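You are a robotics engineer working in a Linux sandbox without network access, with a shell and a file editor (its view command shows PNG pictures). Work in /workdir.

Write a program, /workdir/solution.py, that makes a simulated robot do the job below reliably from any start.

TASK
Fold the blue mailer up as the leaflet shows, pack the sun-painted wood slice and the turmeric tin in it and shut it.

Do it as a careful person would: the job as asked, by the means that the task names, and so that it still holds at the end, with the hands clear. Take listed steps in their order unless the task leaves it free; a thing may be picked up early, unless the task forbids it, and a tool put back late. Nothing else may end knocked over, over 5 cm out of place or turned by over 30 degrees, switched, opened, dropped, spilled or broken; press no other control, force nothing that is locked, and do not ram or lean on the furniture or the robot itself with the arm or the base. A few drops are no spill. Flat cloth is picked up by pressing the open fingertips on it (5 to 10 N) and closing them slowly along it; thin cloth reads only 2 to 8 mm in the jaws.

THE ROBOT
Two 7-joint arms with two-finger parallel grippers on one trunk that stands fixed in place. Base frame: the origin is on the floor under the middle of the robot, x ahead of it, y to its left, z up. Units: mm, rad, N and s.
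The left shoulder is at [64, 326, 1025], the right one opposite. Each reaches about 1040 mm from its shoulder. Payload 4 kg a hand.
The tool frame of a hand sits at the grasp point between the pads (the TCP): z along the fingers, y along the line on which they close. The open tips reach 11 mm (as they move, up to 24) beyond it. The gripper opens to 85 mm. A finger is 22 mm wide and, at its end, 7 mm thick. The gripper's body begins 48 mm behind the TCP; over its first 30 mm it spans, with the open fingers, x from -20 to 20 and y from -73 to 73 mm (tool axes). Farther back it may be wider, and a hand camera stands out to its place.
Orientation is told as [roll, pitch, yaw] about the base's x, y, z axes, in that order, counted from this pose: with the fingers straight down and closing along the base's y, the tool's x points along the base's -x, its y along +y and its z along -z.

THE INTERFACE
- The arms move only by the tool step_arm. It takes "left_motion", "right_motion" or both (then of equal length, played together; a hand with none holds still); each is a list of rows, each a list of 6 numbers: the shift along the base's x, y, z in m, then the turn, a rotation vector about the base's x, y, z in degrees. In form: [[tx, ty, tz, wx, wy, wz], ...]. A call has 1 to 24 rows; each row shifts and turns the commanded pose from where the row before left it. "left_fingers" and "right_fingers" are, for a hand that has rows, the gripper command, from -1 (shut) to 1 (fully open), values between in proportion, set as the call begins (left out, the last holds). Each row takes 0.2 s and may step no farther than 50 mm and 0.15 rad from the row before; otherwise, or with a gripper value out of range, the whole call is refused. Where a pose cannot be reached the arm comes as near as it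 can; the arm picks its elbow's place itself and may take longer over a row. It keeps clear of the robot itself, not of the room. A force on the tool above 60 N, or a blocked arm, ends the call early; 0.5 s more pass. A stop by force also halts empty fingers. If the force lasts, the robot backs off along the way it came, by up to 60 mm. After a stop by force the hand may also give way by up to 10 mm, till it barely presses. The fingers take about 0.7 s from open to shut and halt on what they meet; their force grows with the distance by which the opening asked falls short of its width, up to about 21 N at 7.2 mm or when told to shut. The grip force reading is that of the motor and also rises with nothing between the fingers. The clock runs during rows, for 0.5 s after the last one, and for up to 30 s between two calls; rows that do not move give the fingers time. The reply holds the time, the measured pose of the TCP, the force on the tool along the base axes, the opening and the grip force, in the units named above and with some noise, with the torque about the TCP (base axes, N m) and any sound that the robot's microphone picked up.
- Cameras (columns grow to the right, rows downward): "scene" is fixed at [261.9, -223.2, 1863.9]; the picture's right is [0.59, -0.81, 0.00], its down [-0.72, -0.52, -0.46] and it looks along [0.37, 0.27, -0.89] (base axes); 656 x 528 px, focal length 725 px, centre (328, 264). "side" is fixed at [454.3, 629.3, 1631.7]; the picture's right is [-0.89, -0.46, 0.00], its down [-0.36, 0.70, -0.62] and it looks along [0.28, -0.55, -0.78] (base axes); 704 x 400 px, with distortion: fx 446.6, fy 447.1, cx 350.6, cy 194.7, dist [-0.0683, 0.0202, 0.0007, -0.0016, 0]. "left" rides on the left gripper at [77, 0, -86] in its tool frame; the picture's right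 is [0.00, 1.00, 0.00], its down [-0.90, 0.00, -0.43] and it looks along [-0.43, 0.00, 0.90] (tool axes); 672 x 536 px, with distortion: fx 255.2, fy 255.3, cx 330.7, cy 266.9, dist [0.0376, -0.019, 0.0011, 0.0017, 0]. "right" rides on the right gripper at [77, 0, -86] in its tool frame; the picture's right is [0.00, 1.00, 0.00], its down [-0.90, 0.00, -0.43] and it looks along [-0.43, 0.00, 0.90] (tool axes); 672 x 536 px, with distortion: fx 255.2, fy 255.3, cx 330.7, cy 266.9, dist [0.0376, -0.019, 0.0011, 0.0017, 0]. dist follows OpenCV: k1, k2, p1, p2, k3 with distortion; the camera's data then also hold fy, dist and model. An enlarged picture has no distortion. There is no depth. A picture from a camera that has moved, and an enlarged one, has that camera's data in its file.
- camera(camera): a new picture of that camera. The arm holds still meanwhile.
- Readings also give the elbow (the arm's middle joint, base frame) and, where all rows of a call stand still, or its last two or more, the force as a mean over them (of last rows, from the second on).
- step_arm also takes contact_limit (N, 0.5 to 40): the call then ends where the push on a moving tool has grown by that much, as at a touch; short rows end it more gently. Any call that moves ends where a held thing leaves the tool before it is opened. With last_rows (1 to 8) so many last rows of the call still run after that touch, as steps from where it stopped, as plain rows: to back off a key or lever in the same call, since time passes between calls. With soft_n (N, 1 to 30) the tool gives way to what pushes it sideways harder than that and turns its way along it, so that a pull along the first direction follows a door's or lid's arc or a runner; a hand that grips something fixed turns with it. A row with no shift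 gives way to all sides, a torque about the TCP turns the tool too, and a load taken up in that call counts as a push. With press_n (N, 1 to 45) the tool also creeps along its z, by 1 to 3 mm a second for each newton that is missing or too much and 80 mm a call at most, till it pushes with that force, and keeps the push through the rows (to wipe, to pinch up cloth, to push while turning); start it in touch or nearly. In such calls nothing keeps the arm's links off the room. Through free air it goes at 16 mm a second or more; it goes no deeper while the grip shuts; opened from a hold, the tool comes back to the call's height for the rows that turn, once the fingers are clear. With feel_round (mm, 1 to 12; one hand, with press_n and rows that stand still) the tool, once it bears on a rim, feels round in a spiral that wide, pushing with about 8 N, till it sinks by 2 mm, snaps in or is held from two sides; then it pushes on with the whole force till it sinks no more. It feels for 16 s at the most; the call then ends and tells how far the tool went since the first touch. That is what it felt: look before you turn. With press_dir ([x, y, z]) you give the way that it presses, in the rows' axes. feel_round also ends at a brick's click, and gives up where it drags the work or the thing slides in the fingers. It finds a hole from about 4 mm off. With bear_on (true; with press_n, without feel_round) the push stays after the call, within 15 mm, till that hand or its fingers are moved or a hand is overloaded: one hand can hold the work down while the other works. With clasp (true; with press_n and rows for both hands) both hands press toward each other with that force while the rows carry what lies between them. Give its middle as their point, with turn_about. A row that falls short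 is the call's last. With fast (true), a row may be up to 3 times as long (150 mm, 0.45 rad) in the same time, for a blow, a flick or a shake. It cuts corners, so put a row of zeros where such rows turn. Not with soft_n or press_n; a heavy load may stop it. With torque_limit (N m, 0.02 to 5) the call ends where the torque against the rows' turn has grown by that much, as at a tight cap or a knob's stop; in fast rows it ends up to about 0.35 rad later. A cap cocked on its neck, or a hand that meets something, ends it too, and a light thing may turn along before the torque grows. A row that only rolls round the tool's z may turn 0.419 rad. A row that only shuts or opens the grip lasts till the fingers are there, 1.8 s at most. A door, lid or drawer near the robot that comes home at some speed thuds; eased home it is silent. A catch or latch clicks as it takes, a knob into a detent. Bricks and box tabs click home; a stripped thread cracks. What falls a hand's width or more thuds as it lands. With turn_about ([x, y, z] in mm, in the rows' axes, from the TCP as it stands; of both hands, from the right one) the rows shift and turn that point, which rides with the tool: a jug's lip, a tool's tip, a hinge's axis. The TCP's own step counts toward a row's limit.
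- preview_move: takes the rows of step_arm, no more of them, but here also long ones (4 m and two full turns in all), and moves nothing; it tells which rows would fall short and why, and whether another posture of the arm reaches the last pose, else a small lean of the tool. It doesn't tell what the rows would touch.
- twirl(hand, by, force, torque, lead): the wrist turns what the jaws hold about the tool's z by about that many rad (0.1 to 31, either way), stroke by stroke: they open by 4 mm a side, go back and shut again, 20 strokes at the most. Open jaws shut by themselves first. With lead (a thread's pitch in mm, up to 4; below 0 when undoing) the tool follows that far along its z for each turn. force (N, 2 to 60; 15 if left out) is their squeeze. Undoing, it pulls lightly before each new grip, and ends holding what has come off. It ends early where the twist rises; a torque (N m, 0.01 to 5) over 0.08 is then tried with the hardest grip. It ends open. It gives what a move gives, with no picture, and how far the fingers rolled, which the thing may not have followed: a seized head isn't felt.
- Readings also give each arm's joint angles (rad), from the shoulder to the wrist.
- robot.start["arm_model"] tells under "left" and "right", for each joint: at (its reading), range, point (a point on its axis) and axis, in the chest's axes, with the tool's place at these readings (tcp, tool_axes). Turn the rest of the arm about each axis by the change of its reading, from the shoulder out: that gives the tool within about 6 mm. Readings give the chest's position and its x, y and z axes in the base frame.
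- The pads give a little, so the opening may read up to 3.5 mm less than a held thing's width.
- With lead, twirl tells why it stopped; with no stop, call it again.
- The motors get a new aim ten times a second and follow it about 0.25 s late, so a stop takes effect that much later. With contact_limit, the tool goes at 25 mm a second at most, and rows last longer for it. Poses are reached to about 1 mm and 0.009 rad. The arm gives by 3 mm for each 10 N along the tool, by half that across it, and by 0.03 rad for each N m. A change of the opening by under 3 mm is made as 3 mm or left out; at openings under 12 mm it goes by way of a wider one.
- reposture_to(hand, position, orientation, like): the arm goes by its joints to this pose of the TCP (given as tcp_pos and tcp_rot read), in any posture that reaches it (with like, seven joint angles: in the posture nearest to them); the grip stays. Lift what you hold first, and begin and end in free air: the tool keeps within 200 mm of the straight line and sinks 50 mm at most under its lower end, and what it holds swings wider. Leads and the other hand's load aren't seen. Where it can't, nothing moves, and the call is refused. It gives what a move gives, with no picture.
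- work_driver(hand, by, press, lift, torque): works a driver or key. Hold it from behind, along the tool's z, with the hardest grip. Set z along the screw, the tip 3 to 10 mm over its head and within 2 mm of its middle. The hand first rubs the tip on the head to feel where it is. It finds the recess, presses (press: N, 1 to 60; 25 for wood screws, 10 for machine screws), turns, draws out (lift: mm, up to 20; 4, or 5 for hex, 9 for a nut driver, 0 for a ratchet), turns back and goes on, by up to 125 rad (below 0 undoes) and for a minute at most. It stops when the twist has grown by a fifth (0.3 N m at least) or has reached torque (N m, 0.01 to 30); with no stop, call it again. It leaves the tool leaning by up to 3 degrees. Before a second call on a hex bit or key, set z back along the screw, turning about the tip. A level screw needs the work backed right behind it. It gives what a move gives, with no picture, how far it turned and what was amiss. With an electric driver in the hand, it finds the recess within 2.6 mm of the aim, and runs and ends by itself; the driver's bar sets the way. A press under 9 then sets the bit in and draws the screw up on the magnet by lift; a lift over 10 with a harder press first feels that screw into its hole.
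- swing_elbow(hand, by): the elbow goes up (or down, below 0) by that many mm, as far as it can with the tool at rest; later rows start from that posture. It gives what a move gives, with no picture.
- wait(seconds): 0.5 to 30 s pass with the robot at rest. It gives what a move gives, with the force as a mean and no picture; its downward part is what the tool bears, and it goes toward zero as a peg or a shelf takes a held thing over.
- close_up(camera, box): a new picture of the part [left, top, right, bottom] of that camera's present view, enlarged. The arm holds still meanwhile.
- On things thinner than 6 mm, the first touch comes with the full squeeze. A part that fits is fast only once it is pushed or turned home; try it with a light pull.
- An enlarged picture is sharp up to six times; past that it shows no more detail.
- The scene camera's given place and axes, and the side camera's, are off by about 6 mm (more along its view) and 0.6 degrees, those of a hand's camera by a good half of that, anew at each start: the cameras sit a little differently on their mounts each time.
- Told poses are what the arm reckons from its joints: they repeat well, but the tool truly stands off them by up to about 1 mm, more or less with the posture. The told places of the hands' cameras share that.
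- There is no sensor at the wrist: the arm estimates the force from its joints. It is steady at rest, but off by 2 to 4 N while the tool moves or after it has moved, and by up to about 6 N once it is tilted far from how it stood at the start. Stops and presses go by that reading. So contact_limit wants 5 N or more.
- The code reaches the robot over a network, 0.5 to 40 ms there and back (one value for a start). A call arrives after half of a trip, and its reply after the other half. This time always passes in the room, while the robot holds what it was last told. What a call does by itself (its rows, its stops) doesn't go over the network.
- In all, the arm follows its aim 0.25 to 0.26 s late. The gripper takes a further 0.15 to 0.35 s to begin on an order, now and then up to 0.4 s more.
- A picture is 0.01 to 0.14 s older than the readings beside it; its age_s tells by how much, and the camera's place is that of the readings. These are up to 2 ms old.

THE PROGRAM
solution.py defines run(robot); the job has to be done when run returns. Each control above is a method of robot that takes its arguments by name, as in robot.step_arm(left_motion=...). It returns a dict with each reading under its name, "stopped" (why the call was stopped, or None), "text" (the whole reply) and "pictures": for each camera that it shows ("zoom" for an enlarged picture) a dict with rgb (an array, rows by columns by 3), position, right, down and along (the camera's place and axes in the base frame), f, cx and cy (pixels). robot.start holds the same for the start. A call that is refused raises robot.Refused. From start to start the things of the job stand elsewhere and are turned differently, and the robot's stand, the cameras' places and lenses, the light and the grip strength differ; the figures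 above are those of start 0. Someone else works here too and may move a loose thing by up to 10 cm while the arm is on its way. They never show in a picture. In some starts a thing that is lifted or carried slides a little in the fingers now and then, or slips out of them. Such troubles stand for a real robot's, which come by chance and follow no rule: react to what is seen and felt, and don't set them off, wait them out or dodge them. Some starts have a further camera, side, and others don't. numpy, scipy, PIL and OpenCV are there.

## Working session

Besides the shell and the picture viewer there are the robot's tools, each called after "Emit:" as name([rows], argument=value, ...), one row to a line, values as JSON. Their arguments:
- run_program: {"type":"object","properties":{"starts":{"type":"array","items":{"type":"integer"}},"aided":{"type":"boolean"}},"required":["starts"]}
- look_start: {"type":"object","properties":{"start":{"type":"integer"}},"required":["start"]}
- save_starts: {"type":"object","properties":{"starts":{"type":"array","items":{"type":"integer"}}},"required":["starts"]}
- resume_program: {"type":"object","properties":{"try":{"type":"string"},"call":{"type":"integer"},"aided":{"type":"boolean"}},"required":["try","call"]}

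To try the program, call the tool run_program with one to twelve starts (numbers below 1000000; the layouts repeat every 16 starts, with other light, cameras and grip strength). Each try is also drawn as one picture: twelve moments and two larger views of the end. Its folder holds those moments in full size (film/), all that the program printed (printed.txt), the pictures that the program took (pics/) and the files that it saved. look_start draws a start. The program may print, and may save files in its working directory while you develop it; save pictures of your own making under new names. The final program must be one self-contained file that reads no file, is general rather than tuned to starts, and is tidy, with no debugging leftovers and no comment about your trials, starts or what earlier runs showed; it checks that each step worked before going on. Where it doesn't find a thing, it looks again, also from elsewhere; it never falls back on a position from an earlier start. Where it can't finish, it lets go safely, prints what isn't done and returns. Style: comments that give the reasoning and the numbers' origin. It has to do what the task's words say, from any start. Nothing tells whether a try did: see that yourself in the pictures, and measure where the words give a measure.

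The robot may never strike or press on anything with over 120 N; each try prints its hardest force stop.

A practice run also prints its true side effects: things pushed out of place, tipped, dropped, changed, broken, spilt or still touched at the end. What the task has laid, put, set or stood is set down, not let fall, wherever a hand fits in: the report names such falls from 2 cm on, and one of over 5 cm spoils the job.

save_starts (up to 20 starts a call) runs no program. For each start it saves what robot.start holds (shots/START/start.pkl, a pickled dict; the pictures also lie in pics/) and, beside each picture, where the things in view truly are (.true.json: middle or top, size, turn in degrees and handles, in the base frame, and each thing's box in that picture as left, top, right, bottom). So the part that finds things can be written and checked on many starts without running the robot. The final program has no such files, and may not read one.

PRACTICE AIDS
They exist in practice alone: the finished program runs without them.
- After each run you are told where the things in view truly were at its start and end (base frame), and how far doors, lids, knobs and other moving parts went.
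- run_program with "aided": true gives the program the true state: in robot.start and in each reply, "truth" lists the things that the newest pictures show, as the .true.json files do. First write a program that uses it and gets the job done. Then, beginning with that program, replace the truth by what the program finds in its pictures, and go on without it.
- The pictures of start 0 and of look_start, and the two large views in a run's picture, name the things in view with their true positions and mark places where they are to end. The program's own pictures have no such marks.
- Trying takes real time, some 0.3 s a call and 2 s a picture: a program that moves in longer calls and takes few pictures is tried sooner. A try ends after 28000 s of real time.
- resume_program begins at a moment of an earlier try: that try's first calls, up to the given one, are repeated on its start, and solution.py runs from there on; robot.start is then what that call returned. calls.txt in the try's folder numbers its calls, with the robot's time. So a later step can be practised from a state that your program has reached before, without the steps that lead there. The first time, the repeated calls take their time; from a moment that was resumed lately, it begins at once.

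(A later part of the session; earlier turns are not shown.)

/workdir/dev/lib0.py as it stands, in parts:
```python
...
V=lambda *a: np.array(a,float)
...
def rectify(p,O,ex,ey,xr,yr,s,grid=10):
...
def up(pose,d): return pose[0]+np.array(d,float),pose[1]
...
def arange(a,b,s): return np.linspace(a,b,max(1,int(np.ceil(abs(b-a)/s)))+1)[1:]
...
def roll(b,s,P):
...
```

View /workdir/pics/m.png

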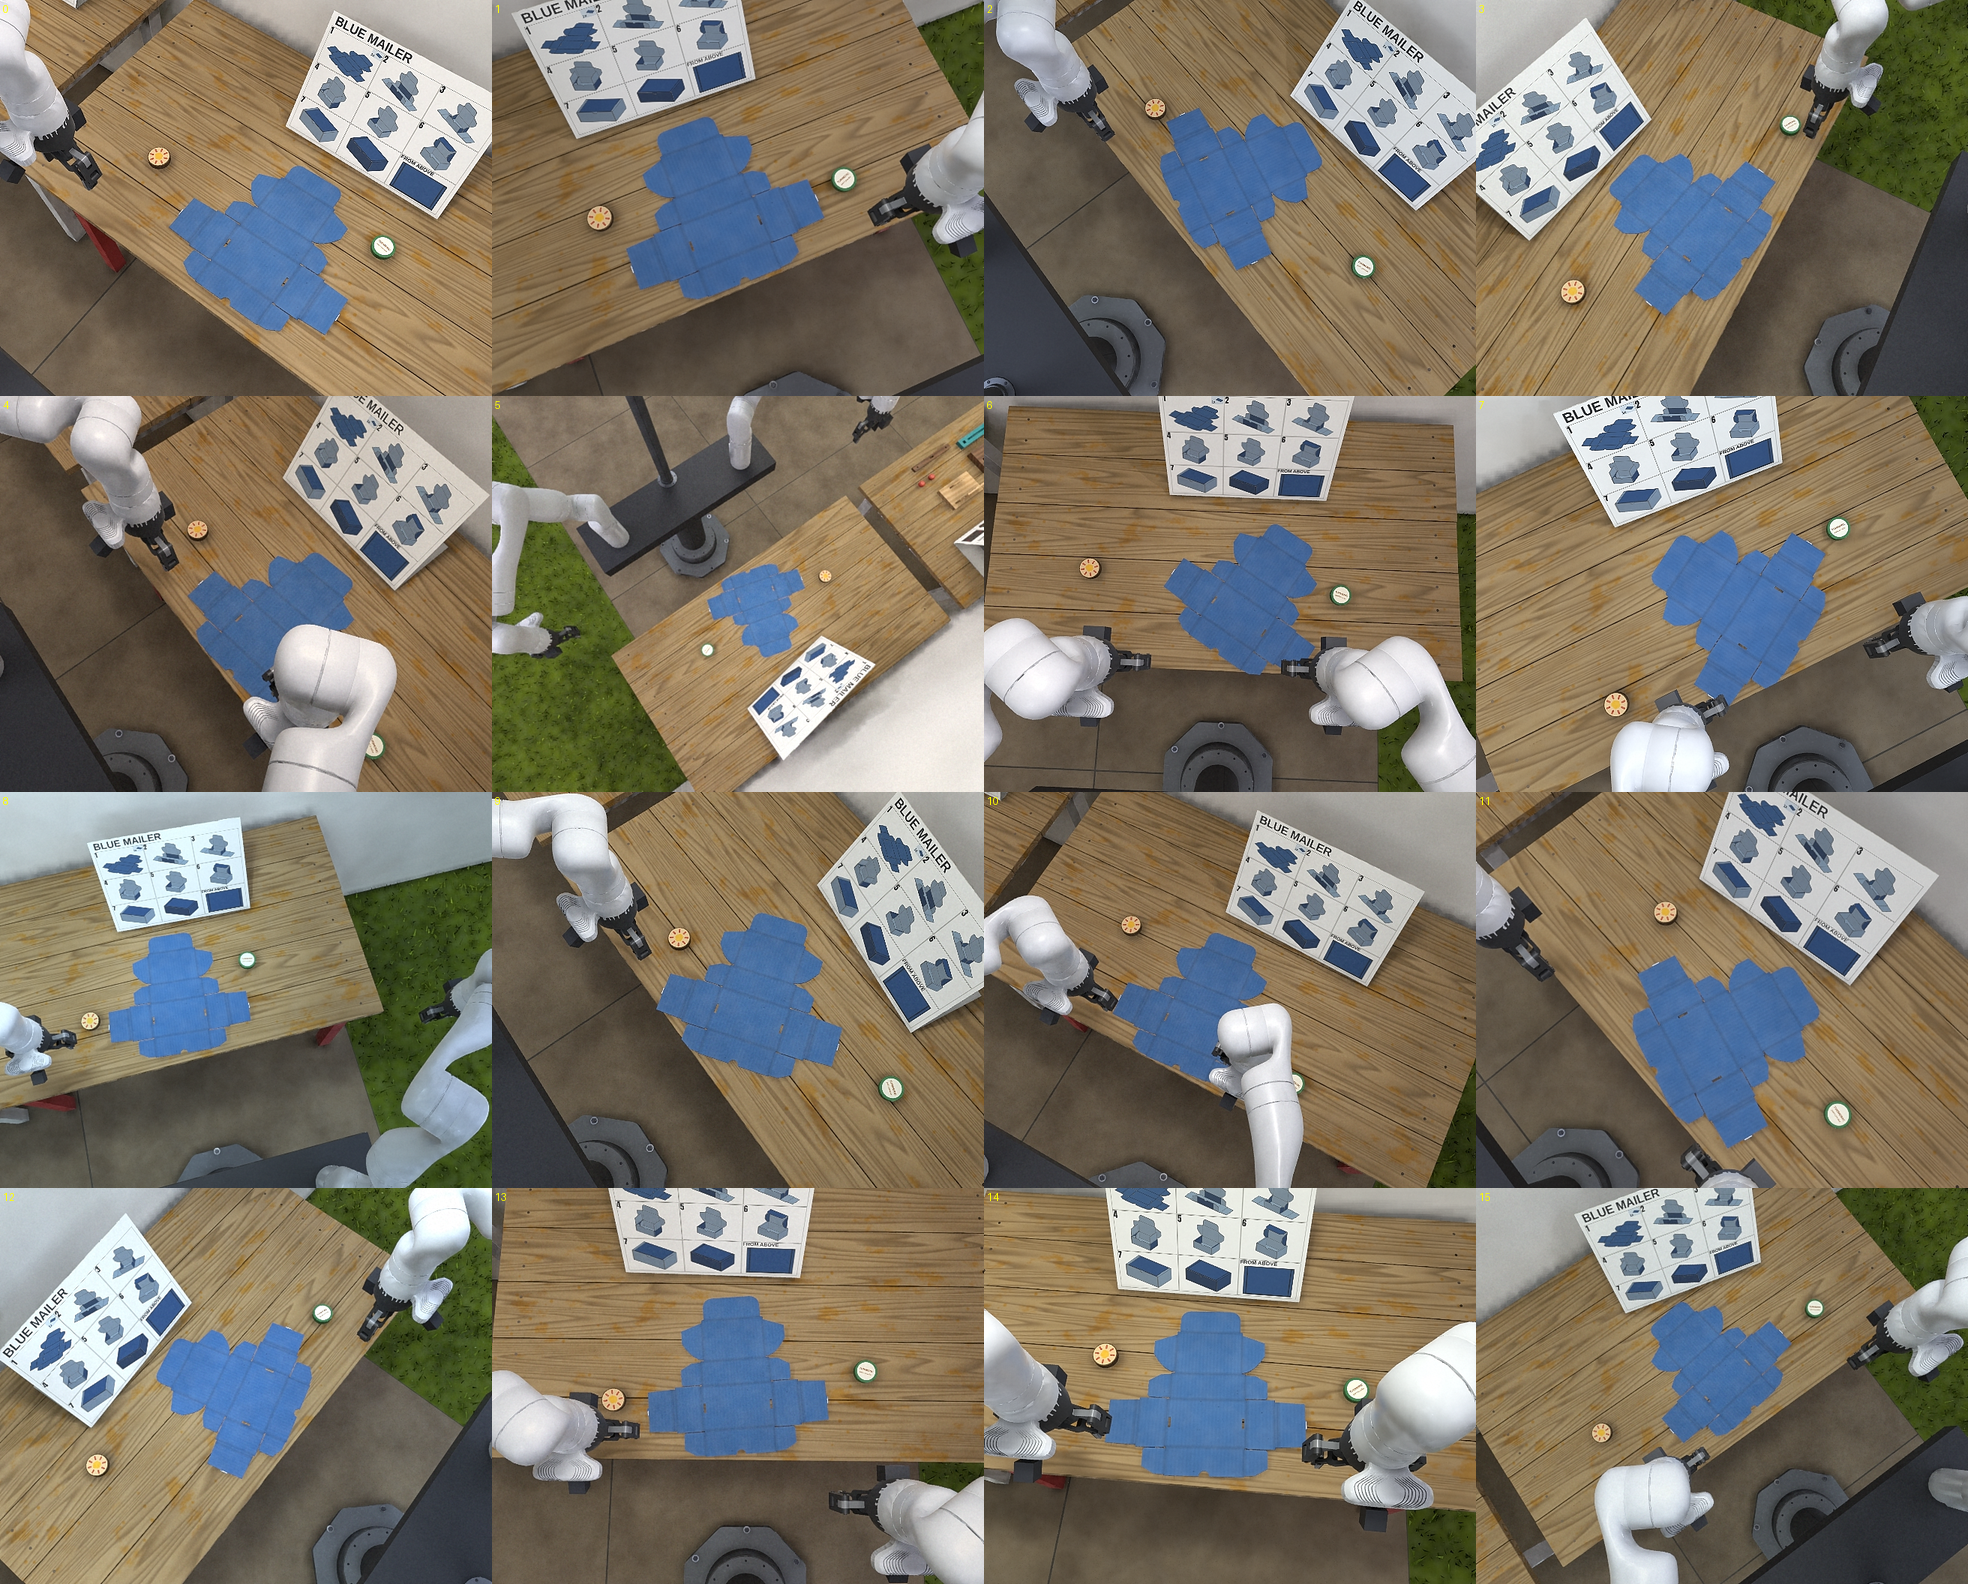

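```bash
cd /workdir; python3 - <<'E'
import sys; sys.path.insert(0,'dev')
from lib0 import *
W=Image.new('RGB',(4*500,4*340))
for i in range(16):
    st=pickle.load(open(f'shots/{i}/start.pkl','rb')); p=st['pictures']['scene']
    im=rectify(p,V(0,0,740),(0,-1,0),(1,0,0),(-500,500),(400,1080),.5,grid=100)
    W.paste(Image.fromarray(im),(i%4*500,i//4*340))
    print(i,st['left_tcp_pos'],st['right_tcp_pos'],st['chest position'],np.round(st['left_joint angles'],1),np.round(st['right_joint angles'],1),st['pictures']['left']['rgb'].shape,round(st['pictures']['left']['f']),round(p['f']))
W.save('pics/m.png')
E
```

```text
0 [464.8, 282.6, 1080.1] [325.1, -556.8, 1064.1] [-0.0, -0.0, 1024.8] [ 2.4 -0.8  1.4  1.5  0.8  1.7  2.3] [-0.6  0.1  0.2  1.7 -0.   1.3 -2.4] (536, 672, 3) 255 725
1 [418.1, 639.5, 975.4] [469.8, -273.4, 1074.2] [-0.1, 0.0, 1024.8] [-0.6  0.4  0.1  1.5 -0.1  1.2 -2.4] [-0.7  0.6 -1.4  1.5  0.5  1.6  2.5] (536, 672, 3) 255 717
2 [479.0, 257.3, 1023.1] [426.2, -630.6, 1019.2] [0.1, 0.1, 1024.8] [-0.5  0.5 -1.1  1.5  0.5  1.4  2.5] [-0.6  0.4  0.2  1.4 -0.1  1.3 -2.4] (536, 672, 3) 255 654
3 [392.3, 667.6, 1017.5] [496.0, -221.4, 980.2] [0.1, 0.1, 1024.9] [-0.8  0.4  0.   1.4 -0.   1.3 -2.3] [-0.4  0.6 -1.   1.6  0.5  1.3  2.4] (536, 672, 3) 255 689
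4 [502.9, 206.6, 994.6] [508.1, -191.3, 1036.1] [-0.1, -0.0, 1024.6] [-0.4  0.7 -1.2  1.5  0.7  1.4  2.3] [-0.2  0.5 -0.8  1.4  0.4  1.4  2.5] (536, 672, 3) 255 591
5 [395.0, 662.6, 1021.0] [408.5, -648.1, 977.2] [0.1, 0.1, 1024.7] [-0.7  0.4  0.2  1.4 -0.1  1.3 -2.3] [-0.6  0.4  0.2  1.5 -0.1  1.2 -2.3] (536, 672, 3) 255 415
6 [511.1, 184.5, 1047.0] [511.0, -185.2, 1029.4] [0.0, 0.1, 1024.7] [-0.2  0.6 -0.9  1.3  0.4  1.5  2.5] [-0.2  0.5 -0.8  1.4  0.4  1.4  2.5] (536, 672, 3) 255 529
7 [520.6, 154.6, 994.1] [493.2, -228.9, 1006.6] [0.1, 0.1, 1024.9] [ 0.   0.5 -0.6  1.4  0.3  1.3  2.5] [-0.4  0.6 -1.1  1.5  0.5  1.4  2.4] (536, 672, 3) 255 625
8 [539.8, 264.1, 1008.4] [389.5, -668.0, 1004.1] [-0.2, -0.0, 1024.8] [-0.3  0.6 -0.8  1.4  0.4  1.4  2.7] [-0.6  0.4  0.3  1.5 -0.1  1.3 -2.2] (536, 672, 3) 255 673
9 [497.6, 218.4, 991.2] [402.2, -656.9, 994.4] [0.0, -0.0, 1024.9] [-0.2  0.5 -0.6  1.5  0.3  1.2  2.6] [-0.7  0.4  0.2  1.5 -0.1  1.2 -2.3] (536, 672, 3) 255 701
10 [503.5, 204.1, 1019.5] [521.8, -150.0, 1003.4] [0.0, -0.0, 1024.8] [-0.2  0.5 -0.7  1.4  0.3  1.3  2.6] [-0.   0.6 -0.7  1.4  0.4  1.3  2.5] (536, 672, 3) 255 725
11 [493.7, 227.0, 1036.4] [491.1, -233.3, 1068.7] [0.1, -0.1, 1024.9] [-0.1  0.4 -0.5  1.5  0.2  1.3  2.7] [-0.5  0.6 -1.2  1.4  0.5  1.5  2.5] (536, 672, 3) 255 622
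12 [323.7, 556.7, 1071.2] [483.2, -249.2, 1046.7] [-0.1, -0.0, 1024.8] [-0.6  0.1  0.1  1.7 -0.   1.4 -2.4] [-0.6  0.6 -1.3  1.5  0.6  1.5  2.4] (536, 672, 3) 255 641
13 [529.4, 274.4, 988.5] [427.2, -169.8, 1057.8] [0.1, -0.1, 1024.7] [-0.5  0.7 -1.2  1.5  0.6  1.4  2.5] [-0.2  0.3 -0.8  1.5  0.2  1.4  2.5] (536, 672, 3) 255 593
14 [512.9, 179.3, 1001.3] [490.4, -234.5, 1031.4] [0.0, -0.0, 1024.8] [-0.1  0.5 -0.7  1.4  0.3  1.3  2.5] [-0.5  0.6 -1.1  1.5  0.5  1.4  2.5] (536, 672, 3) 255 614
15 [505.3, 199.8, 1036.6] [480.6, -254.2, 1066.9] [-0.2, 0.2, 1024.8] [-0.1  0.5 -0.7  1.4  0.3  1.4  2.6] [-0.6  0.6 -1.3  1.4  0.5  1.5  2.5] (536, 672, 3) 255 505
```

View /workdir/pics/m.png

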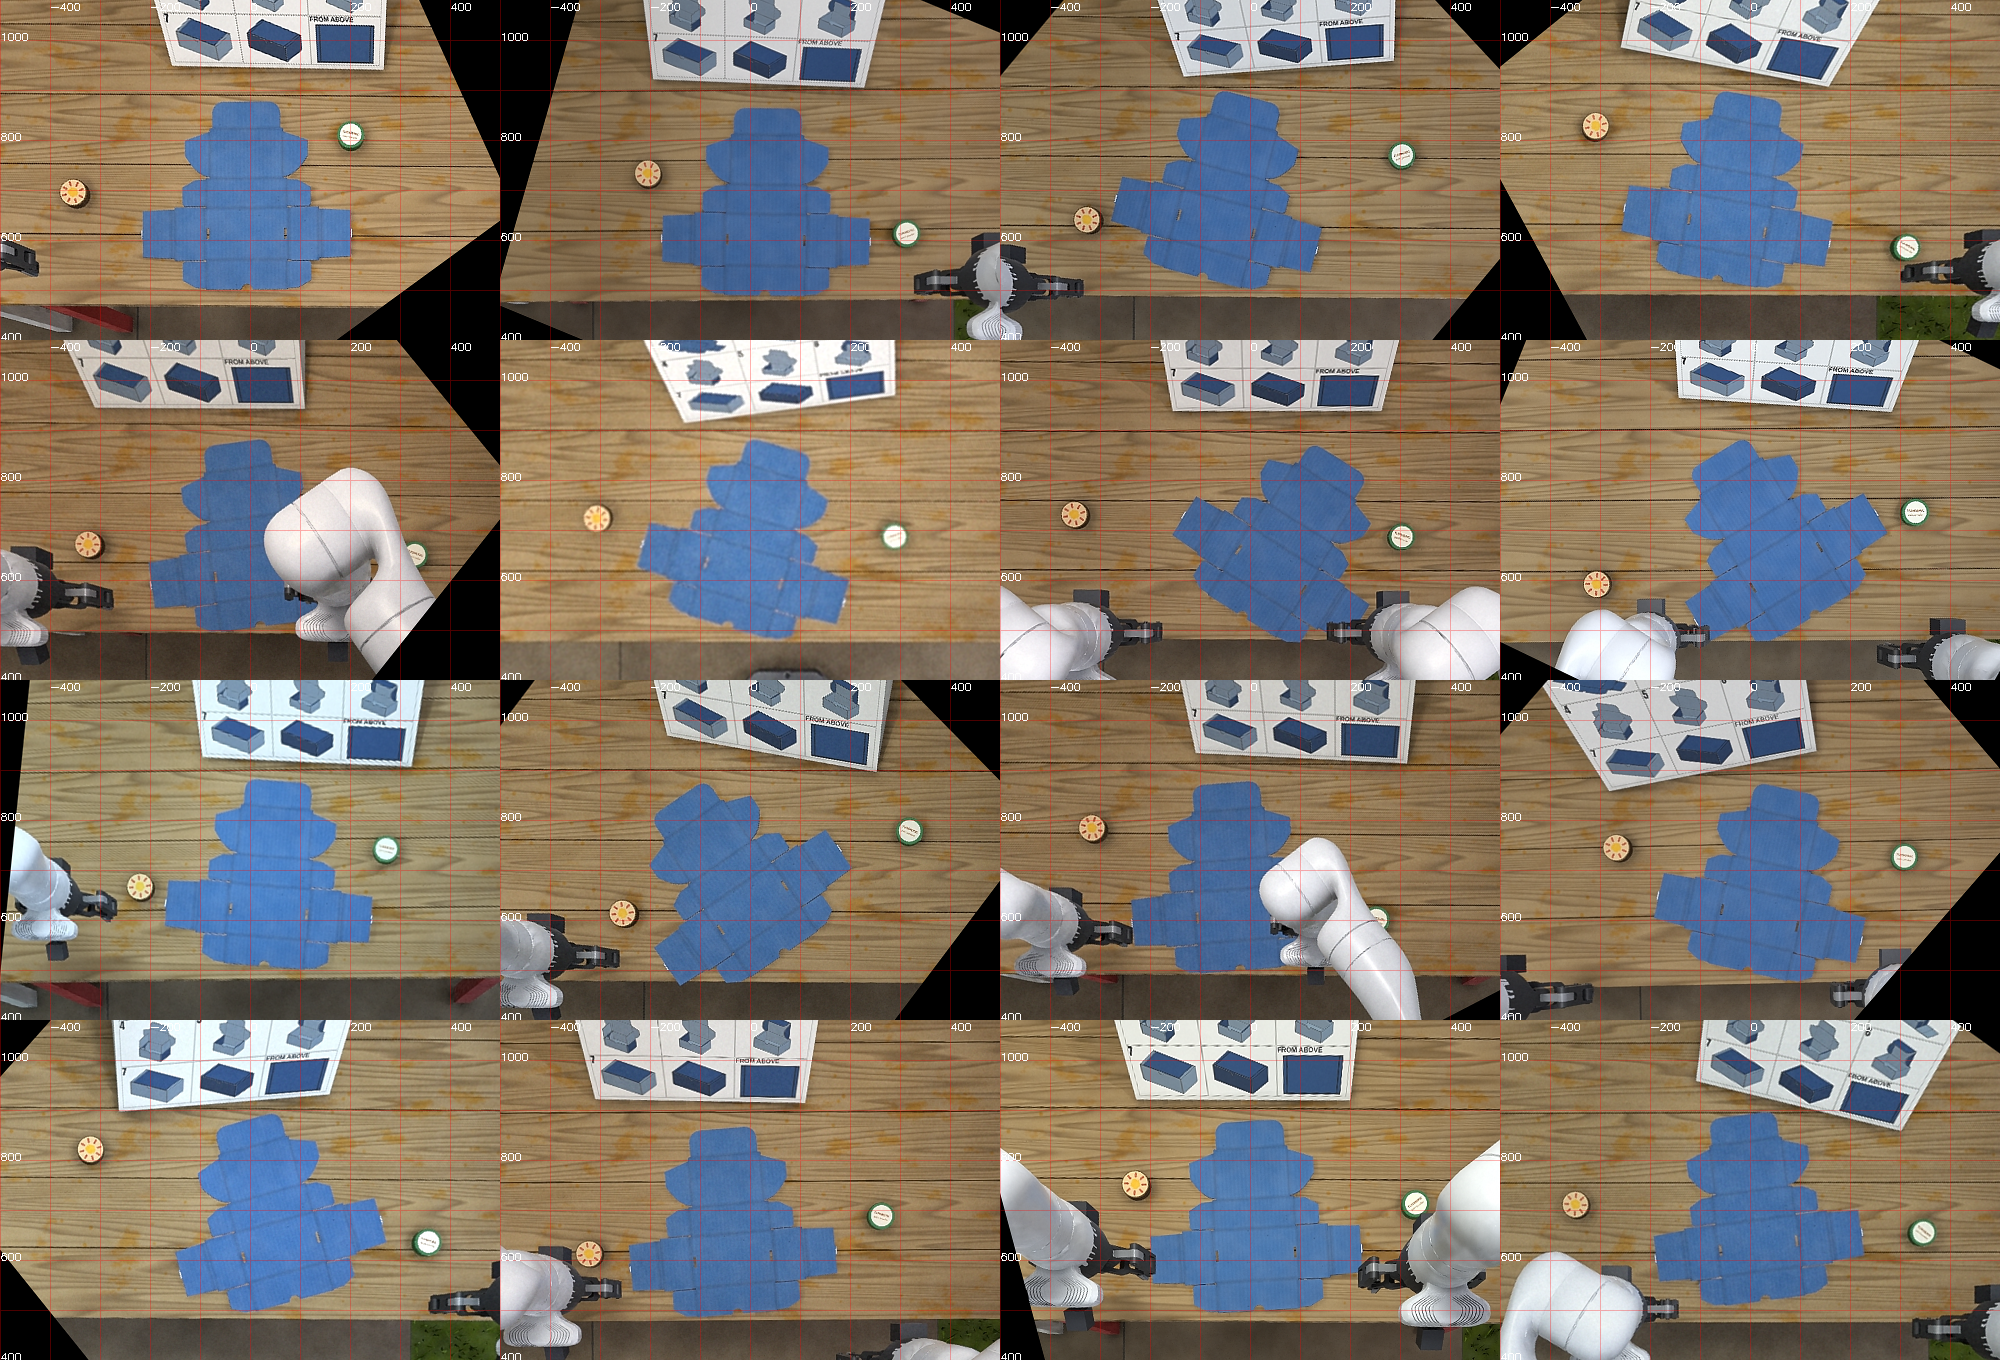

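```bash
cd /workdir; grep -h -E "shut|seat|pinched|hold |click" runs/02[5-9]_start0/printed.txt runs/030_start0/printed.txt | cut -c1-220 | sed 's/box=.*\],//' ; grep -h -i "held thing" -r runs/017_start0/calls.txt | head -2 | cut -c1-500; head -c 900 runs/017_start0/calls.txt; python3 - <<'E'
import pickle
st=pickle.load(open('/workdir/shots/0/start.pkl','rb')); print(st.keys()); print(st['text'][:1500])
E
```

```text
[12] shut d=[0.3, -0.8, -0.5] F=[3.4, 1.5, 0.4] w=7.6 left front ear=172.0 front wall=89.8 0.0,0
[20] shut d=[0.0, 0.3, 0.5] F=[1.3, 2.0, 0.6] w=7.6 left back ear=172.0 back wall=89.1 0.0,0
[34] shut d=[0.3, 1.6, 0.4] F=[2.0, 1.6, 1.9] w=9.2 left outer wall=89.9 left wall top=71.1 left inner wall=109.0 left back ear=89.5 back wall=83.4 0.0,0
[1] shut d=[0.2, 1.3, 0.8] F=[0.7, 2.3, 2.1] w=9.2 left outer wall=90.1 left wall top=69.3 left inner wall=110.7 back wall=83.3 0.0,0
[8] 62 d=[0.6, -0.9, 3.6] F=[1.0, 2.0, 8.3] w=0.0 left outer wall=90.3 left wall top=81.0 left inner wall=98.2 back wall=88.5 0.0,0 heard: click
[8] hold d=[0.3, -0.4, -0.7] F=[1.5, 2.0, 0.2] w=2.7 front wall=90.0 0.0,0
[15] shut d=[-0.3, 0.3, -0.9] F=[-2.5, 2.5, -1.7] w=7.3 right front ear=172.0 front wall=90.0 0.0,0
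[23] shut d=[-0.9, -0.1, -1.1] F=[-2.8, 1.4, -0.8] w=7.3 right back ear=172.0 back wall=89.2 0.0,0
[37] shut d=[-0.3, 1.8, 2.5] F=[-1.6, 6.2, 5.4] w=21.6 right outer wall=88.9 right wall top=89.6 right inner wall=74.4 right back ear=89.4 back wall=None 0.0,0
[41] seat d=[-0.4, -0.9, 6.5] F=[-3.6, -0.3, 11.9] w=0.0 right outer wall=49.6 right wall top=64.2 right inner wall=55.6 back wall=None 0.0,0
[3] shut d=[0.5, -3.3, 0.9] F=[-2.0, -1.8, 3.2] w=9.2 right outer wall=90.0 right wall top=71.1 right inner wall=109.0 0.0,0
[6] 90 d=[-0.0, -1.5, -0.1] F=[-1.3, 1.0, 1.8] w=9.2 right outer wall=90.1 right wall top=80.1 right inner wall=100.3 0.0,0 heard: click
[10] seat d=[0.5, 0.7, 6.8] F=[-2.8, -1.3, 10.9] w=0.0 right outer wall=90.4 right wall top=88.4 right inner wall=90.8 back wall=None 0.0,0
[3] hold d=[-0.4, -1.5, 0.3] F=[-2.6, 1.4, -1.0] w=3.2 front wall=90.0 0.0,0
[7] pinched d=[0.4, -0.7, -0.2] F=[0.9, 1.2, 1.1] w=3.2 tuck flap=0.1 lid=0.7 0.0,0
[18] shut d=[-0.9, -0.3, -0.2] F=[2.1, 2.3, 1.9] w=7.3 left lid wing=172.0 lid=-0.1 0.0,0
[27] hold d=[0.4, -0.6, -0.4] F=[2.0, 2.6, 1.1] w=3.2 front wall=89.6 0.0,0
[33] shut d=[-0.7, -1.8, 1.1] F=[-1.4, -0.2, -0.7] w=5.9 right lid wing=172.0 lid=-0.0 0.0,0
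1 15.7 s reposture_to
2 21.8 s reposture_to
3 23.3 s step_arm
4 24.4 s step_arm
5 27.4 s step_arm
6 28.5 s step_arm
7 32.4 s step_arm
8 34.7 s step_arm
9 36.0 s step_arm
10 39.2 s step_arm
11 39.2 s camera
12 41.4 s step_arm
13 42.7 s step_arm
14 44.5 s step_arm
15 44.5 s camera
16 47.7 s step_arm
17 49.3 s step_arm
18 50.8 s step_arm
19 53.1 s step_arm
20 54.9 s step_arm
21 54.9 s camera
22 57.1 s step_arm
23 60.2 s step_arm
24 62.5 s step_arm
25 62.6 s camera
26 64.9 s step_arm
27 65.0 s camera
dict_keys(['stopped', 'text', 'clock', 'left_tcp_pos', 'left_tcp_rot', 'left_contact_force', 'left_moment', 'left_grip_width', 'left_grip_force', 'left_joint angles', 'left_elbow', 'right_tcp_pos', 'right_tcp_rot', 'right_contact_force', 'right_moment', 'right_grip_width', 'right_grip_force', 'right_joint angles', 'right_elbow', 'chest position', 'chest axes', 'pictures', 'arm_model'])
clock: 0.0
left_tcp_pos: [464.8, 282.6, 1080.1]
left_tcp_rot: [0.0, -0.002, 0.004]
left_contact_force: [0.0, 0.0, 0.0]
left_moment: [0.0, 0.0, 0.0]
left_grip_width: 85.3
left_grip_force: 0.1
left_joint angles: [2.363, -0.77, 1.384, 1.511, 0.768, 1.742, 2.251]
left_elbow: [272.9, 525.0, 1331.0]
right_tcp_pos: [325.1, -556.8, 1064.1]
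right_tcp_rot: [0.0, -0.002, 0.002]
right_contact_force: [0.0, 0.0, 0.0]
right_moment: [0.0, 0.0, 0.0]
right_grip_width: 85.3
right_grip_force: 0.2
right_joint angles: [-0.56, 0.096, 0.169, 1.7, -0.017, 1.346, -2.409]
right_elbow: [92.1, -357.1, 1444.1]
chest position: [-0.0, -0.0, 1024.8]
chest axes: [[1.0, 0.0004, 0.0], [-0.0004, 1.0, 0.0], [0.0, 0.0, 1.0]]
```

```bash
cd /workdir; python3 - <<'E'
import sys; sys.path.insert(0,'dev')
from lib0 import *
import os
tiles=[]
for i in range(16):
    st=pickle.load(open(f'shots/{i}/start.pkl','rb'))
    for c in('left','right'):
        t=json.load(open(f'shots/{i}/pics/000_{c}.true.json'))
        for x in (t if isinstance(t,list) else t.get('things',t)):
            if x['name'] in('turmeric tin','sun-painted wood slice'):
                p=st['pictures'][c]; X=V(*x['centre'][:2],756.5)
                if np.linalg.norm(X-p['position'])<520: tiles.append(rectify(p,X,(0,-1,0),(1,0,0),(-50,50),(-50,50),2,grid=0))
print(len(tiles))
W=Image.new('RGB',(8*200,200*((min(len(tiles),24)+7)//8)))
for k,t in enumerate(tiles[:24]): W.paste(Image.fromarray(t),(k%8*200,k//8*200))
W.save('pics/m.png')
E
```

```text
22
```

View /workdir/pics/m.png

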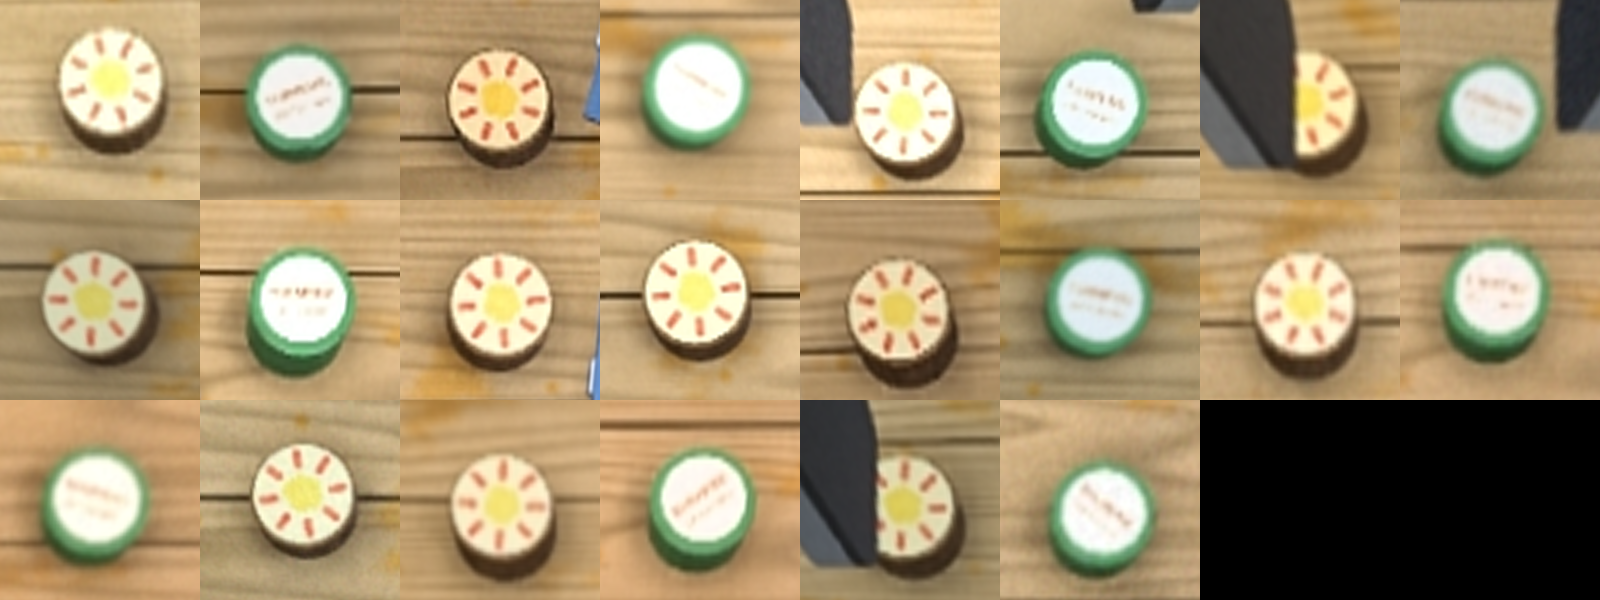

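```bash
mkdir -p /workdir/src; cd /workdir; cat > src/a_head.py <<'E'
"""Fold the blue mailer as its leaflet shows, pack the wood slice and the tin in it, and shut it.

Card springs back, so each crease is folded well past square while the other hand holds the
work.  The mailer is measured by fitting a model of its panels to the hand cameras' pictures.
Lengths are in mm and angles in degrees.  The mailer's frame has its origin under the middle of
its floor, u toward the lid, v to the left and z up.  s is a side (1 left, -1 right) and k an
end (-1 front, 1 back).
"""
import re

import cv2
import numpy as np
from scipy.spatial.transform import Rotation

LEFT, RIGHT = 1, -1
FRONT, BACK = -1, 1
SIDES = (LEFT, RIGHT)
NAME = {LEFT: "left", RIGHT: "right"}
END = {FRONT: "front", BACK: "back"}


class Hitch(Exception):
    """A step did not go as it should."""


# ---------------------------------------------------------------- geometry

def vec(*values):
    return np.array(values, float)


def sin(angle):
    return np.sin(np.radians(angle))


def cos(angle):
    return np.cos(np.radians(angle))


def frame(shift=(0, 0, 0), turn=(0, 0, 0)):
    """4 x 4 pose from a shift and a rotation vector."""
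    pose = np.eye(4)
    pose[:3, :3] = cv2.Rodrigues(np.radians(np.array(turn, float)))[0]
    pose[:3, 3] = shift
    return pose


def about(point, turn):
    return frame(point, turn) @ frame(-np.array(point, float))


def carry(pose, points):
    return np.asarray(points, float) @ pose[:3, :3].T + pose[:3, 3]


def shifted(pose, *shift):
    return frame(shift) @ pose


def backed(pose, distance):
    """The tool pose drawn back along its fingers."""
    return pose @ frame((0, 0, -distance))


def gap(start, end):
    """Shift and rotation vector that lead from one pose to another."""
    turn = Rotation.from_matrix(end[:3, :3] @ start[:3, :3].T).as_rotvec()
    return end[:3, 3] - start[:3, 3], np.degrees(turn)


def sweep(start, end, step):
    """Even steps from start (left out) to end."""
    return np.linspace(start, end, max(1, int(np.ceil(abs(end - start) / step))) + 1)[1:]


# ---------------------------------------------------------------- the mailer
# All sizes were measured on the flat blank in rectified close pictures.

CARD = 2.7                      # thickness
HALF_U, HALF_V = 51.5, 83.0     # from the floor's middle to its creases
WALL, LID = 59.0, 99.0          # crease to crease
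EAR_V, WING_V = 79.0, 71.0      # creases of the ears and of the lid's wings
EAR_END, FLAP_U = 127.0, 52.4   # the inner corners between an ear and a side flap


def panel_table():
    """name: (parent, point on the crease, its axis, outline), as the blank lies flat."""
    def both_halves(half):
        return half + [(u, -v) for u, v in half[::-1]]

    rim, brow = HALF_U + WALL, HALF_U + WALL + LID
    notch = [(11 * cos(a) - rim, 11 * sin(a)) for a in (1, 30, 60, 90)]
    tuck = [(brow, 67.3), (241, 67.3), (249.6, 64.9), (256.5, 59.9), (260.4, 53), (262, 45)]
    ear = [(54.1, EAR_V), (54.1, 123.1), (58, EAR_END), (92.1, EAR_END), (106.4, 102.4), (108, EAR_V)]
    wing = [(112.3, WING_V), (113.8, 79.7), (118.8, 89.5), (127.1, 100.4), (139.5, 111.3),
            (154.3, 121.6), (184.9, 121.6), (202.4, WING_V)]
    table = {
        "floor": (None, None, None, both_halves([(-HALF_U, HALF_V), (HALF_U, HALF_V)])),
        "front": ("floor", (-HALF_U, 0), (0, 1), both_halves(notch + [(-rim, 80.3), (-HALF_U, 80.3)])),
        "back": ("floor", (HALF_U, 0), (0, -1), both_halves([(HALF_U, 80.3), (rim, 80.3)])),
        "lid": ("back", (rim, 0), (0, -1), both_halves([(rim, 72.4), (brow, 72.4)])),
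        "tuck": ("lid", (brow, 0), (0, -1), both_halves(tuck))}
    for s in SIDES:
        side = NAME[s]
        for name, parent, crease, outline in (
                ("front ear", "front", EAR_V, [(-u, v) for u, v in ear]),
                ("back ear", "back", EAR_V, ear),
                ("outer", "floor", HALF_V, [(-FLAP_U, HALF_V), (-FLAP_U, 142), (FLAP_U, 142), (FLAP_U, HALF_V)]),
                ("top", side + " outer", 142, [(-48.8, 142), (-48.8, 149), (48.8, 149), (48.8, 142)]),
                ("inner", side + " top", 149, [(-48.8, 149), (-45.6, 205.6), (45.6, 205.6), (48.8, 149)]),
                ("wing", "lid", WING_V, wing)):
            table[f"{side} {name}"] = (parent, (0, s * crease), (s, 0), [(u, s * v) for u, v in outline])
    return table


PANELS = panel_table()


def panel_poses(pose, folds):
    """Pose of every panel's middle plane, given the floor's pose and the creases' angles."""
    poses = {}
    for name, (parent, point, axis, _) in PANELS.items():
        if parent is None:
            poses[name] = pose @ frame((0, 0, CARD / 2))
        else:
            poses[name] = poses[parent] @ about((*point, 0), vec(*axis, 0) * folds[name])
    return np.array(list(poses.values()))


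def panel_samples():
    """Points every 5 mm round each panel with their outward ways, and points every 22 mm within."""
    rims, faces = [], []
    for index, (_, _, _, outline) in enumerate(PANELS.values()):
        corners = np.array(outline, np.float32)
        sense = np.sign(cv2.contourArea(corners, oriented=True))
        for a, b in zip(corners, np.roll(corners, -1, 0)):
            length = np.linalg.norm(b - a)
            count = max(1, round(length / 5))
            along = (b - a) / length
            rims += [(index, *(a + (b - a) * (i + 0.5) / count), sense * along[1], -sense * along[0])
                     for i in range(count)]
        low, high = corners.min(0) + 4, corners.max(0) - 4
        faces += [(index, u, v) for u in np.linspace(low[0], high[0], int((high - low)[0] / 22) + 2)
                  for v in np.linspace(low[1], high[1], int((high - low)[1] / 22) + 2)
                  if cv2.pointPolygonTest(corners, (u, v), True) > 3]
    return np.array(rims), np.array(faces)


RIMS, FACES = panel_samples()


def on_panels(poses, index, uv, height=0.0):
    """Points of the flat blank, taken to where their panels are."""
    local = np.c_[uv, np.broadcast_to(height, len(uv)), np.ones(len(uv))]
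    return np.einsum("nij,nj->ni", poses[np.asarray(index, int), :3], local)


E
cat > src/b_vision.py <<'E'
# ---------------------------------------------------------------- seeing

class View:
    """A picture without distortion, sorted into blue card, warm wood and the rest."""

    def __init__(self, camera, picture):
        self.camera = camera
        self.focal = vec(picture["f"], picture.get("fy", picture["f"]))
        self.centre = vec(picture["cx"], picture["cy"]) - 0.5   # to pixel indices
        self.told = np.eye(4)
        self.told[:3] = np.array([picture[key] for key in ("right", "down", "along", "position")], float).T
        self.mount = np.eye(4)
        rgb = np.asarray(picture["rgb"], np.float32)
        if picture.get("dist") is not None:
            lens = np.array([[self.focal[0], 0, self.centre[0]], [0, self.focal[1], self.centre[1]], [0, 0, 1]])
            rgb = cv2.undistort(rgb, lens, np.array(picture["dist"], float))
        self.rgb = cv2.GaussianBlur(rgb, (0, 0), 0.6)
        red, blue = self.rgb[..., 0], self.rgb[..., 2]
        self.contrast = blue - red
        # A colour cast only offsets log(blue / red).  The wood fills much of every picture and
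        # gives that offset: grey things (the robot) lie about 0.6 above it, the card 1.5.
        tint = np.log((blue + 4) / (red + 4))
        wood = np.percentile(tint[red > 50], 30) if (red > 50).any() else 0.0
        self.kind = (tint > wood + 1.1).astype(np.float32) - ((tint < wood + 0.35) & (red > 15))

    @property
    def pose(self):
        return self.told @ self.mount

    def pixels(self, points):
        local = (points - self.pose[:3, 3]) @ self.pose[:3, :3]
        return local[..., :2] / np.maximum(local[..., 2:], 10) * self.focal + self.centre

    def read(self, image, pixels):
        """The image's values at a two-dimensional array of pixels; 0 outside it."""
        return cv2.remap(image, pixels.astype(np.float32), None, cv2.INTER_LINEAR)

    def from_above(self, image, plane, us, vs):
        """The image as it lies in a pose's u-v plane, rows along u."""
        u, v = np.meshgrid(us, vs, indexing="ij")
        return self.read(image, self.pixels(carry(plane, np.dstack([u, v, 0 * u]))))


def search_mailer(views, pose, folds, reach, turn):
    """Try shifts and turns on the table for the pose that puts most card on blue and least on wood."""
    points = on_panels(panel_poses(np.eye(4), folds), FACES[:, 0], FACES[:, 1:])
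    for reach, step, turn, turn_step in ((reach, 14, turn, 10), (15, 3, 10, 2)):
        span = np.arange(-(reach // step), reach // step + 1) * step
        shifts = np.array([(x, y, 0) for x in span for y in span], float)
        best = []
        for yaw in np.arange(-turn, turn + 1, turn_step):
            turned = about(pose[:3, 3], (0, 0, yaw)) @ pose
            tried = carry(turned, points)[None] + shifts[:, None]
            score = sum(view.read(view.kind, view.pixels(tried)).mean(1) for view in views)
            # Of poses that fit alike, the one nearest to the expected wins.
            score = score - 2e-4 * (np.linalg.norm(shifts, axis=1) + abs(yaw))
            best.append((score.max(), frame(shifts[score.argmax()]) @ turned))
        pose = max(best, key=lambda found: found[0])[1]
    return pose


def match_outline(view, poses, reach):
    """Pair the model's outline with the nearest blue-to-wood edge within reach pixels.

    Gives the paired samples, the height of the face that shows, the edges' pixels and normals,
    and how many samples are not hidden by the robot."""
    facing = np.sign(np.einsum("ni,ni->n", poses[:, :3, 2], view.pose[:3, 3] - poses[:, :3, 3]))
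    height = facing[RIMS[:, 0].astype(int)] * CARD / 2
    spot, outside, onward = (view.pixels(on_panels(poses, RIMS[:, 0], RIMS[:, 1:3] + step, height))
                             for step in (0, RIMS[:, 3:], RIMS[:, [4, 3]] * (1, -1)))
    normal = (onward - spot)[:, ::-1] * (1, -1)
    normal /= np.linalg.norm(normal, axis=1, keepdims=True) + 1e-9
    breadth = np.sum((outside - spot) * normal, axis=1)
    normal *= np.sign(breadth)[:, None]
    cover = np.zeros(view.kind.shape, np.uint8)
    for pose, sign, (_, _, _, outline) in zip(poses, facing, PANELS.values()):
        corners = view.pixels(carry(pose, [(u, v, sign * CARD / 2) for u, v in outline]))
        cv2.fillPoly(cover, [np.round(np.clip(corners, -5e3, 5e3) * 8).astype(np.int32)], 1, shift=3)
    beyond = spot[:, None] + normal[:, None] * vec(2.5, 5)[:, None]
    in_picture = np.all((spot > 6) & (spot < vec(*cover.shape[::-1]) - 7), axis=1)
    # A panel that is seen nearly edge on shows no blue to speak of.
    index = np.flatnonzero(in_picture & (abs(breadth) > 0.12) & ~view.read(cover, beyond).any(1))
    if not len(index):
        return index, height[index], spot[index], normal[index], 0
    spot, normal = spot[index], normal[index]
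    offsets = np.arange(-reach - 3, reach + 3.1, 0.5)
    line = spot[:, None] + normal[:, None] * offsets[:, None]
    kind, contrast = view.read(view.kind, line), view.read(view.contrast, line)
    fall = contrast[:, :-4] - contrast[:, 4:]
    before, here, after = fall[:, 3:-5], fall[:, 4:-4], fall[:, 5:-3]
    edge = (here >= before) & (here > after) & (here > 12) & (kind[:, :-12] > 0.5) & (kind[:, 12:] < -0.5)
    place = offsets[6:-6] + 0.25 * (before - after) / np.minimum(before - 2 * here + after, -1e-6)
    nearest = np.where(edge, abs(place), np.inf).argmin(1)
    rows = np.arange(len(index))
    found = edge[rows, nearest]
    edges = spot + normal * place[rows, nearest][:, None]
    middle = len(offsets) // 2
    shown = (abs(kind[:, middle - 6]) > 0.5) & (abs(kind[:, middle + 6]) > 0.5)
    return index[found], height[index[found]], edges[found], normal[found], int((shown | found).sum())


def fit_mailer(views, pose, folds, pose_slack, fold_slack, mounts=None):
    """Refine the pose, some creases' angles and, if given, the cameras' mounts by their outline.

    A slack says how far a value may be expected to be off; pose_slack has three shifts and three
    turns, 0 where fixed.  Gives the pose, the angles and the share of the outline that fits."""
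    cameras = list(mounts or ())
    # The task gives the hand cameras' mounts as off by about 3.5 mm and 0.35 degrees.
    slack = np.r_[pose_slack, list(fold_slack.values()), np.tile([4, 4, 4, 0.5, 0.5, 0.5], len(cameras))]
    free = np.flatnonzero(slack)

    def unpack(scaled):
        values = np.zeros(len(slack))
        values[free] = scaled * slack[free]
        changes = dict(zip(fold_slack, values[6:]))
        for camera, mount in zip(cameras, values[6 + len(changes):].reshape(-1, 6)):
            mounts[camera] = frame(mount[:3], mount[3:])
        for view in views if cameras else ():
            view.mount = mounts[view.camera]
        return pose @ frame(values[:3], values[3:6]), {n: a + changes.get(n, 0) for n, a in folds.items()}

    def misses(scaled, matches):
        poses = panel_poses(*unpack(scaled))
        return np.concatenate([
            np.sum((view.pixels(on_panels(poses, RIMS[i, 0], RIMS[i, 1:3], height)) - edges) * normal, axis=1)
            for view, (i, height, edges, normal, _) in zip(views, matches)])

    scaled = np.zeros(len(free))
    for reach in (16, 16, 12, 8, 6, 4, 3, 3):
        poses = panel_poses(*unpack(scaled))
        matches = [match_outline(view, poses, reach) for view in views]
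        miss = misses(scaled, matches)
        slopes = np.array([misses(scaled + step, matches) - miss for step in np.eye(len(free)) * 0.01]).T / 0.01
        # Neighbouring samples err together, so each counts as if it were 2 pixels uncertain.
        weighted = slopes.T / (1 + (miss * 4 / reach) ** 2) / 2 ** 2
        scaled = scaled - np.linalg.solve(weighted @ slopes + np.eye(len(free)), weighted @ miss + scaled)
    good = np.sum(abs(misses(scaled, matches)) < 1.5)
    return (*unpack(scaled), good / max(100, sum(match[-1] for match in matches)))


E
cat > dev/tv.py <<'E'
import sys,pickle,glob,time
exec(open('/workdir/src/a_head.py').read()+open('/workdir/src/b_vision.py').read())
from PIL import Image
np.set_printoptions(precision=2,suppress=True,linewidth=170)
def overlay(v,pose,folds,mode=0):
    im=v.rgb.clip(0,255).astype(np.uint8).copy()
    if mode: im=(im*.5+np.dstack([v.kind<-.5,0*v.kind,v.kind>.5])*120).astype(np.uint8)
    P=panel_poses(pose,folds); i,h,e,n,_=match_outline(v,P,3)
    for p in v.pixels(on_panels(P,RIMS[:,0],RIMS[:,1:3])):
        if abs(p).max()<2000: cv2.circle(im,tuple(np.round(p).astype(int).tolist()),0,(255,255,0),-1)
    for p in e: cv2.circle(im,tuple(np.round(p).astype(int).tolist()),1,(0,255,0),-1)
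    return im
def yaw(T): return np.degrees(np.arctan2(T[1,0],T[0,0]))
FLAT={n:0. for n in PANELS if n!='floor'}
E
cat > /tmp/t1.py <<'E'
exec(open('/workdir/dev/tv.py').read())
import json
ims=[]
for i in range(16):
    st=pickle.load(open(f'/workdir/shots/{i}/start.pkl','rb'))
    t=[x for x in (lambda t:t if isinstance(t,list) else t['things'])(json.load(open(f'/workdir/shots/{i}/pics/000_scene.true.json'))) if x['name']=='blue mailer'][0]
    vs=[View(c,st['pictures'][c]) for c in('left','right')]
    t0=time.time(); P=search_mailer(vs,frame((620,0,740)),FLAT,150,180); t1=time.time()
    Q,F,q=fit_mailer(vs,P,FLAT,[10,10,0,0,0,5],{})
    tint=[np.log((v.rgb[...,2]+4)/(v.rgb[...,0]+4)) for v in vs]
    print(i,P[:3,3],round(yaw(P)),Q[:3,3],round(yaw(Q),1),t['centre'],t['yaw']+90,round(q,2),round(t1-t0,2),round(time.time()-t1,2),[(round(float(np.percentile(a[v.rgb[...,0]>50],30)),2),round(float(np.median(a[v.kind>.5])),2)) for a,v in zip(tint,vs)])
    if i in(0,4,8): ims+=[np.hstack([overlay(v,Q,F,1) for v in vs])]
Image.fromarray(np.vstack(ims)).save('/workdir/pics/m.png')
E
python3 /tmp/t1.py 2>&1 | tail -20
```

```text
0 [631.  -3. 740.] 0 [629.26  -0.76 740.  ] 0.7 [622.0, 9.0, 741.0] 1.0 0.43 0.33 0.03 [(-0.4, 0.77), (-0.7, 0.69)]
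1 [600. -20. 740.] 0 [598.8  -19.42 740.  ] -0.8 [599.0, -21.0, 741.0] -1.0 0.92 0.27 0.03 [(-0.17, 0.99), (-0.49, 0.75)]
2 [623.  62. 740.] -14 [623.6   73.49 740.  ] -14.1 [624.0, 69.0, 741.0] -14.0 0.69 0.27 0.03 [(-0.48, 0.72), (-0.74, 0.71)]
3 [626.  45. 740.] -10 [623.94  42.34 740.  ] -9.7 [617.0, 39.0, 741.0] -10.0 0.59 0.27 0.03 [(-0.45, 0.67), (-0.49, 0.71)]
4 [600.   0. 740.] 8 [600.13  -2.07 740.  ] 7.8 [602.0, -7.0, 741.0] 8.0 0.7 0.27 0.03 [(-0.43, 0.72), (-0.44, 0.76)]
5 [617.  11. 740.] -18 [611.7   11.33 740.  ] -16.2 [616.0, 17.0, 741.0] -16.0 0.64 0.28 0.03 [(-0.31, 0.8), (-0.65, 0.75)]
6 [617. -53. 740.] -32 [617.65 -47.18 740.  ] -31.7 [621.0, -43.0, 741.0] -32.0 0.5 0.28 0.03 [(-0.54, 0.68), (-0.47, 0.75)]
7 [623. -59. 740.] 30 [623.33 -57.6  740.  ] 30.7 [625.0, -59.0, 741.0] 31.0 0.66 0.28 0.03 [(-0.42, 0.79), (-0.5, 0.69)]
8 [612. -31. 740.] -6 [612.24 -29.09 740.  ] -5.2 [614.0, -28.0, 741.0] -5.0 0.72 0.29 0.03 [(-0.48, 0.72), (-0.66, 0.65)]
9 [634.   6. 740.] 36 [630.72   8.55 740.  ] 35.1 [626.0, 8.0, 741.0] 35.0 0.55 0.28 0.03 [(-0.44, 0.75), (-0.71, 0.68)]
10 [598.  34. 740.] 4 [597.39  33.62 740.  ] 4.9 [598.0, 32.0, 741.0] 5.0 0.75 0.28 0.03 [(-0.48, 0.72), (-0.43, 0.79)]
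11 [615. -19. 740.] -14 [613.75 -18.41 740.  ] -13.6 [611.0, -18.0, 741.0] -14.0 0.92 0.27 0.03 [(-0.45, 0.74), (-0.52, 0.69)]
12 [623. -45. 740.] 14 [623.18 -50.14 740.  ] 15.4 [623.0, -54.0, 741.0] 16.0 0.56 0.27 0.03 [(-0.33, 0.78), (-0.61, 0.6)]
13 [606.  40. 740.] 4 [605.52  35.92 740.  ] 4.3 [603.0, 36.0, 741.0] 5.0 0.9 0.27 0.03 [(-0.39, 0.79), (-0.41, 0.75)]
14 [612.  -6. 740.] 4 [610.32  -5.13 740.  ] 3.6 [610.0, -5.0, 741.0] 4.0 0.91 0.28 0.03 [(-0.51, 0.68), (-0.59, 0.61)]
15 [634. -22. 740.] 8 [631.72 -22.33 740.  ] 7.5 [633.0, -19.0, 741.0] 7.0 0.69 0.3 0.03 [(-0.43, 0.79), (-0.49, 0.72)]
```

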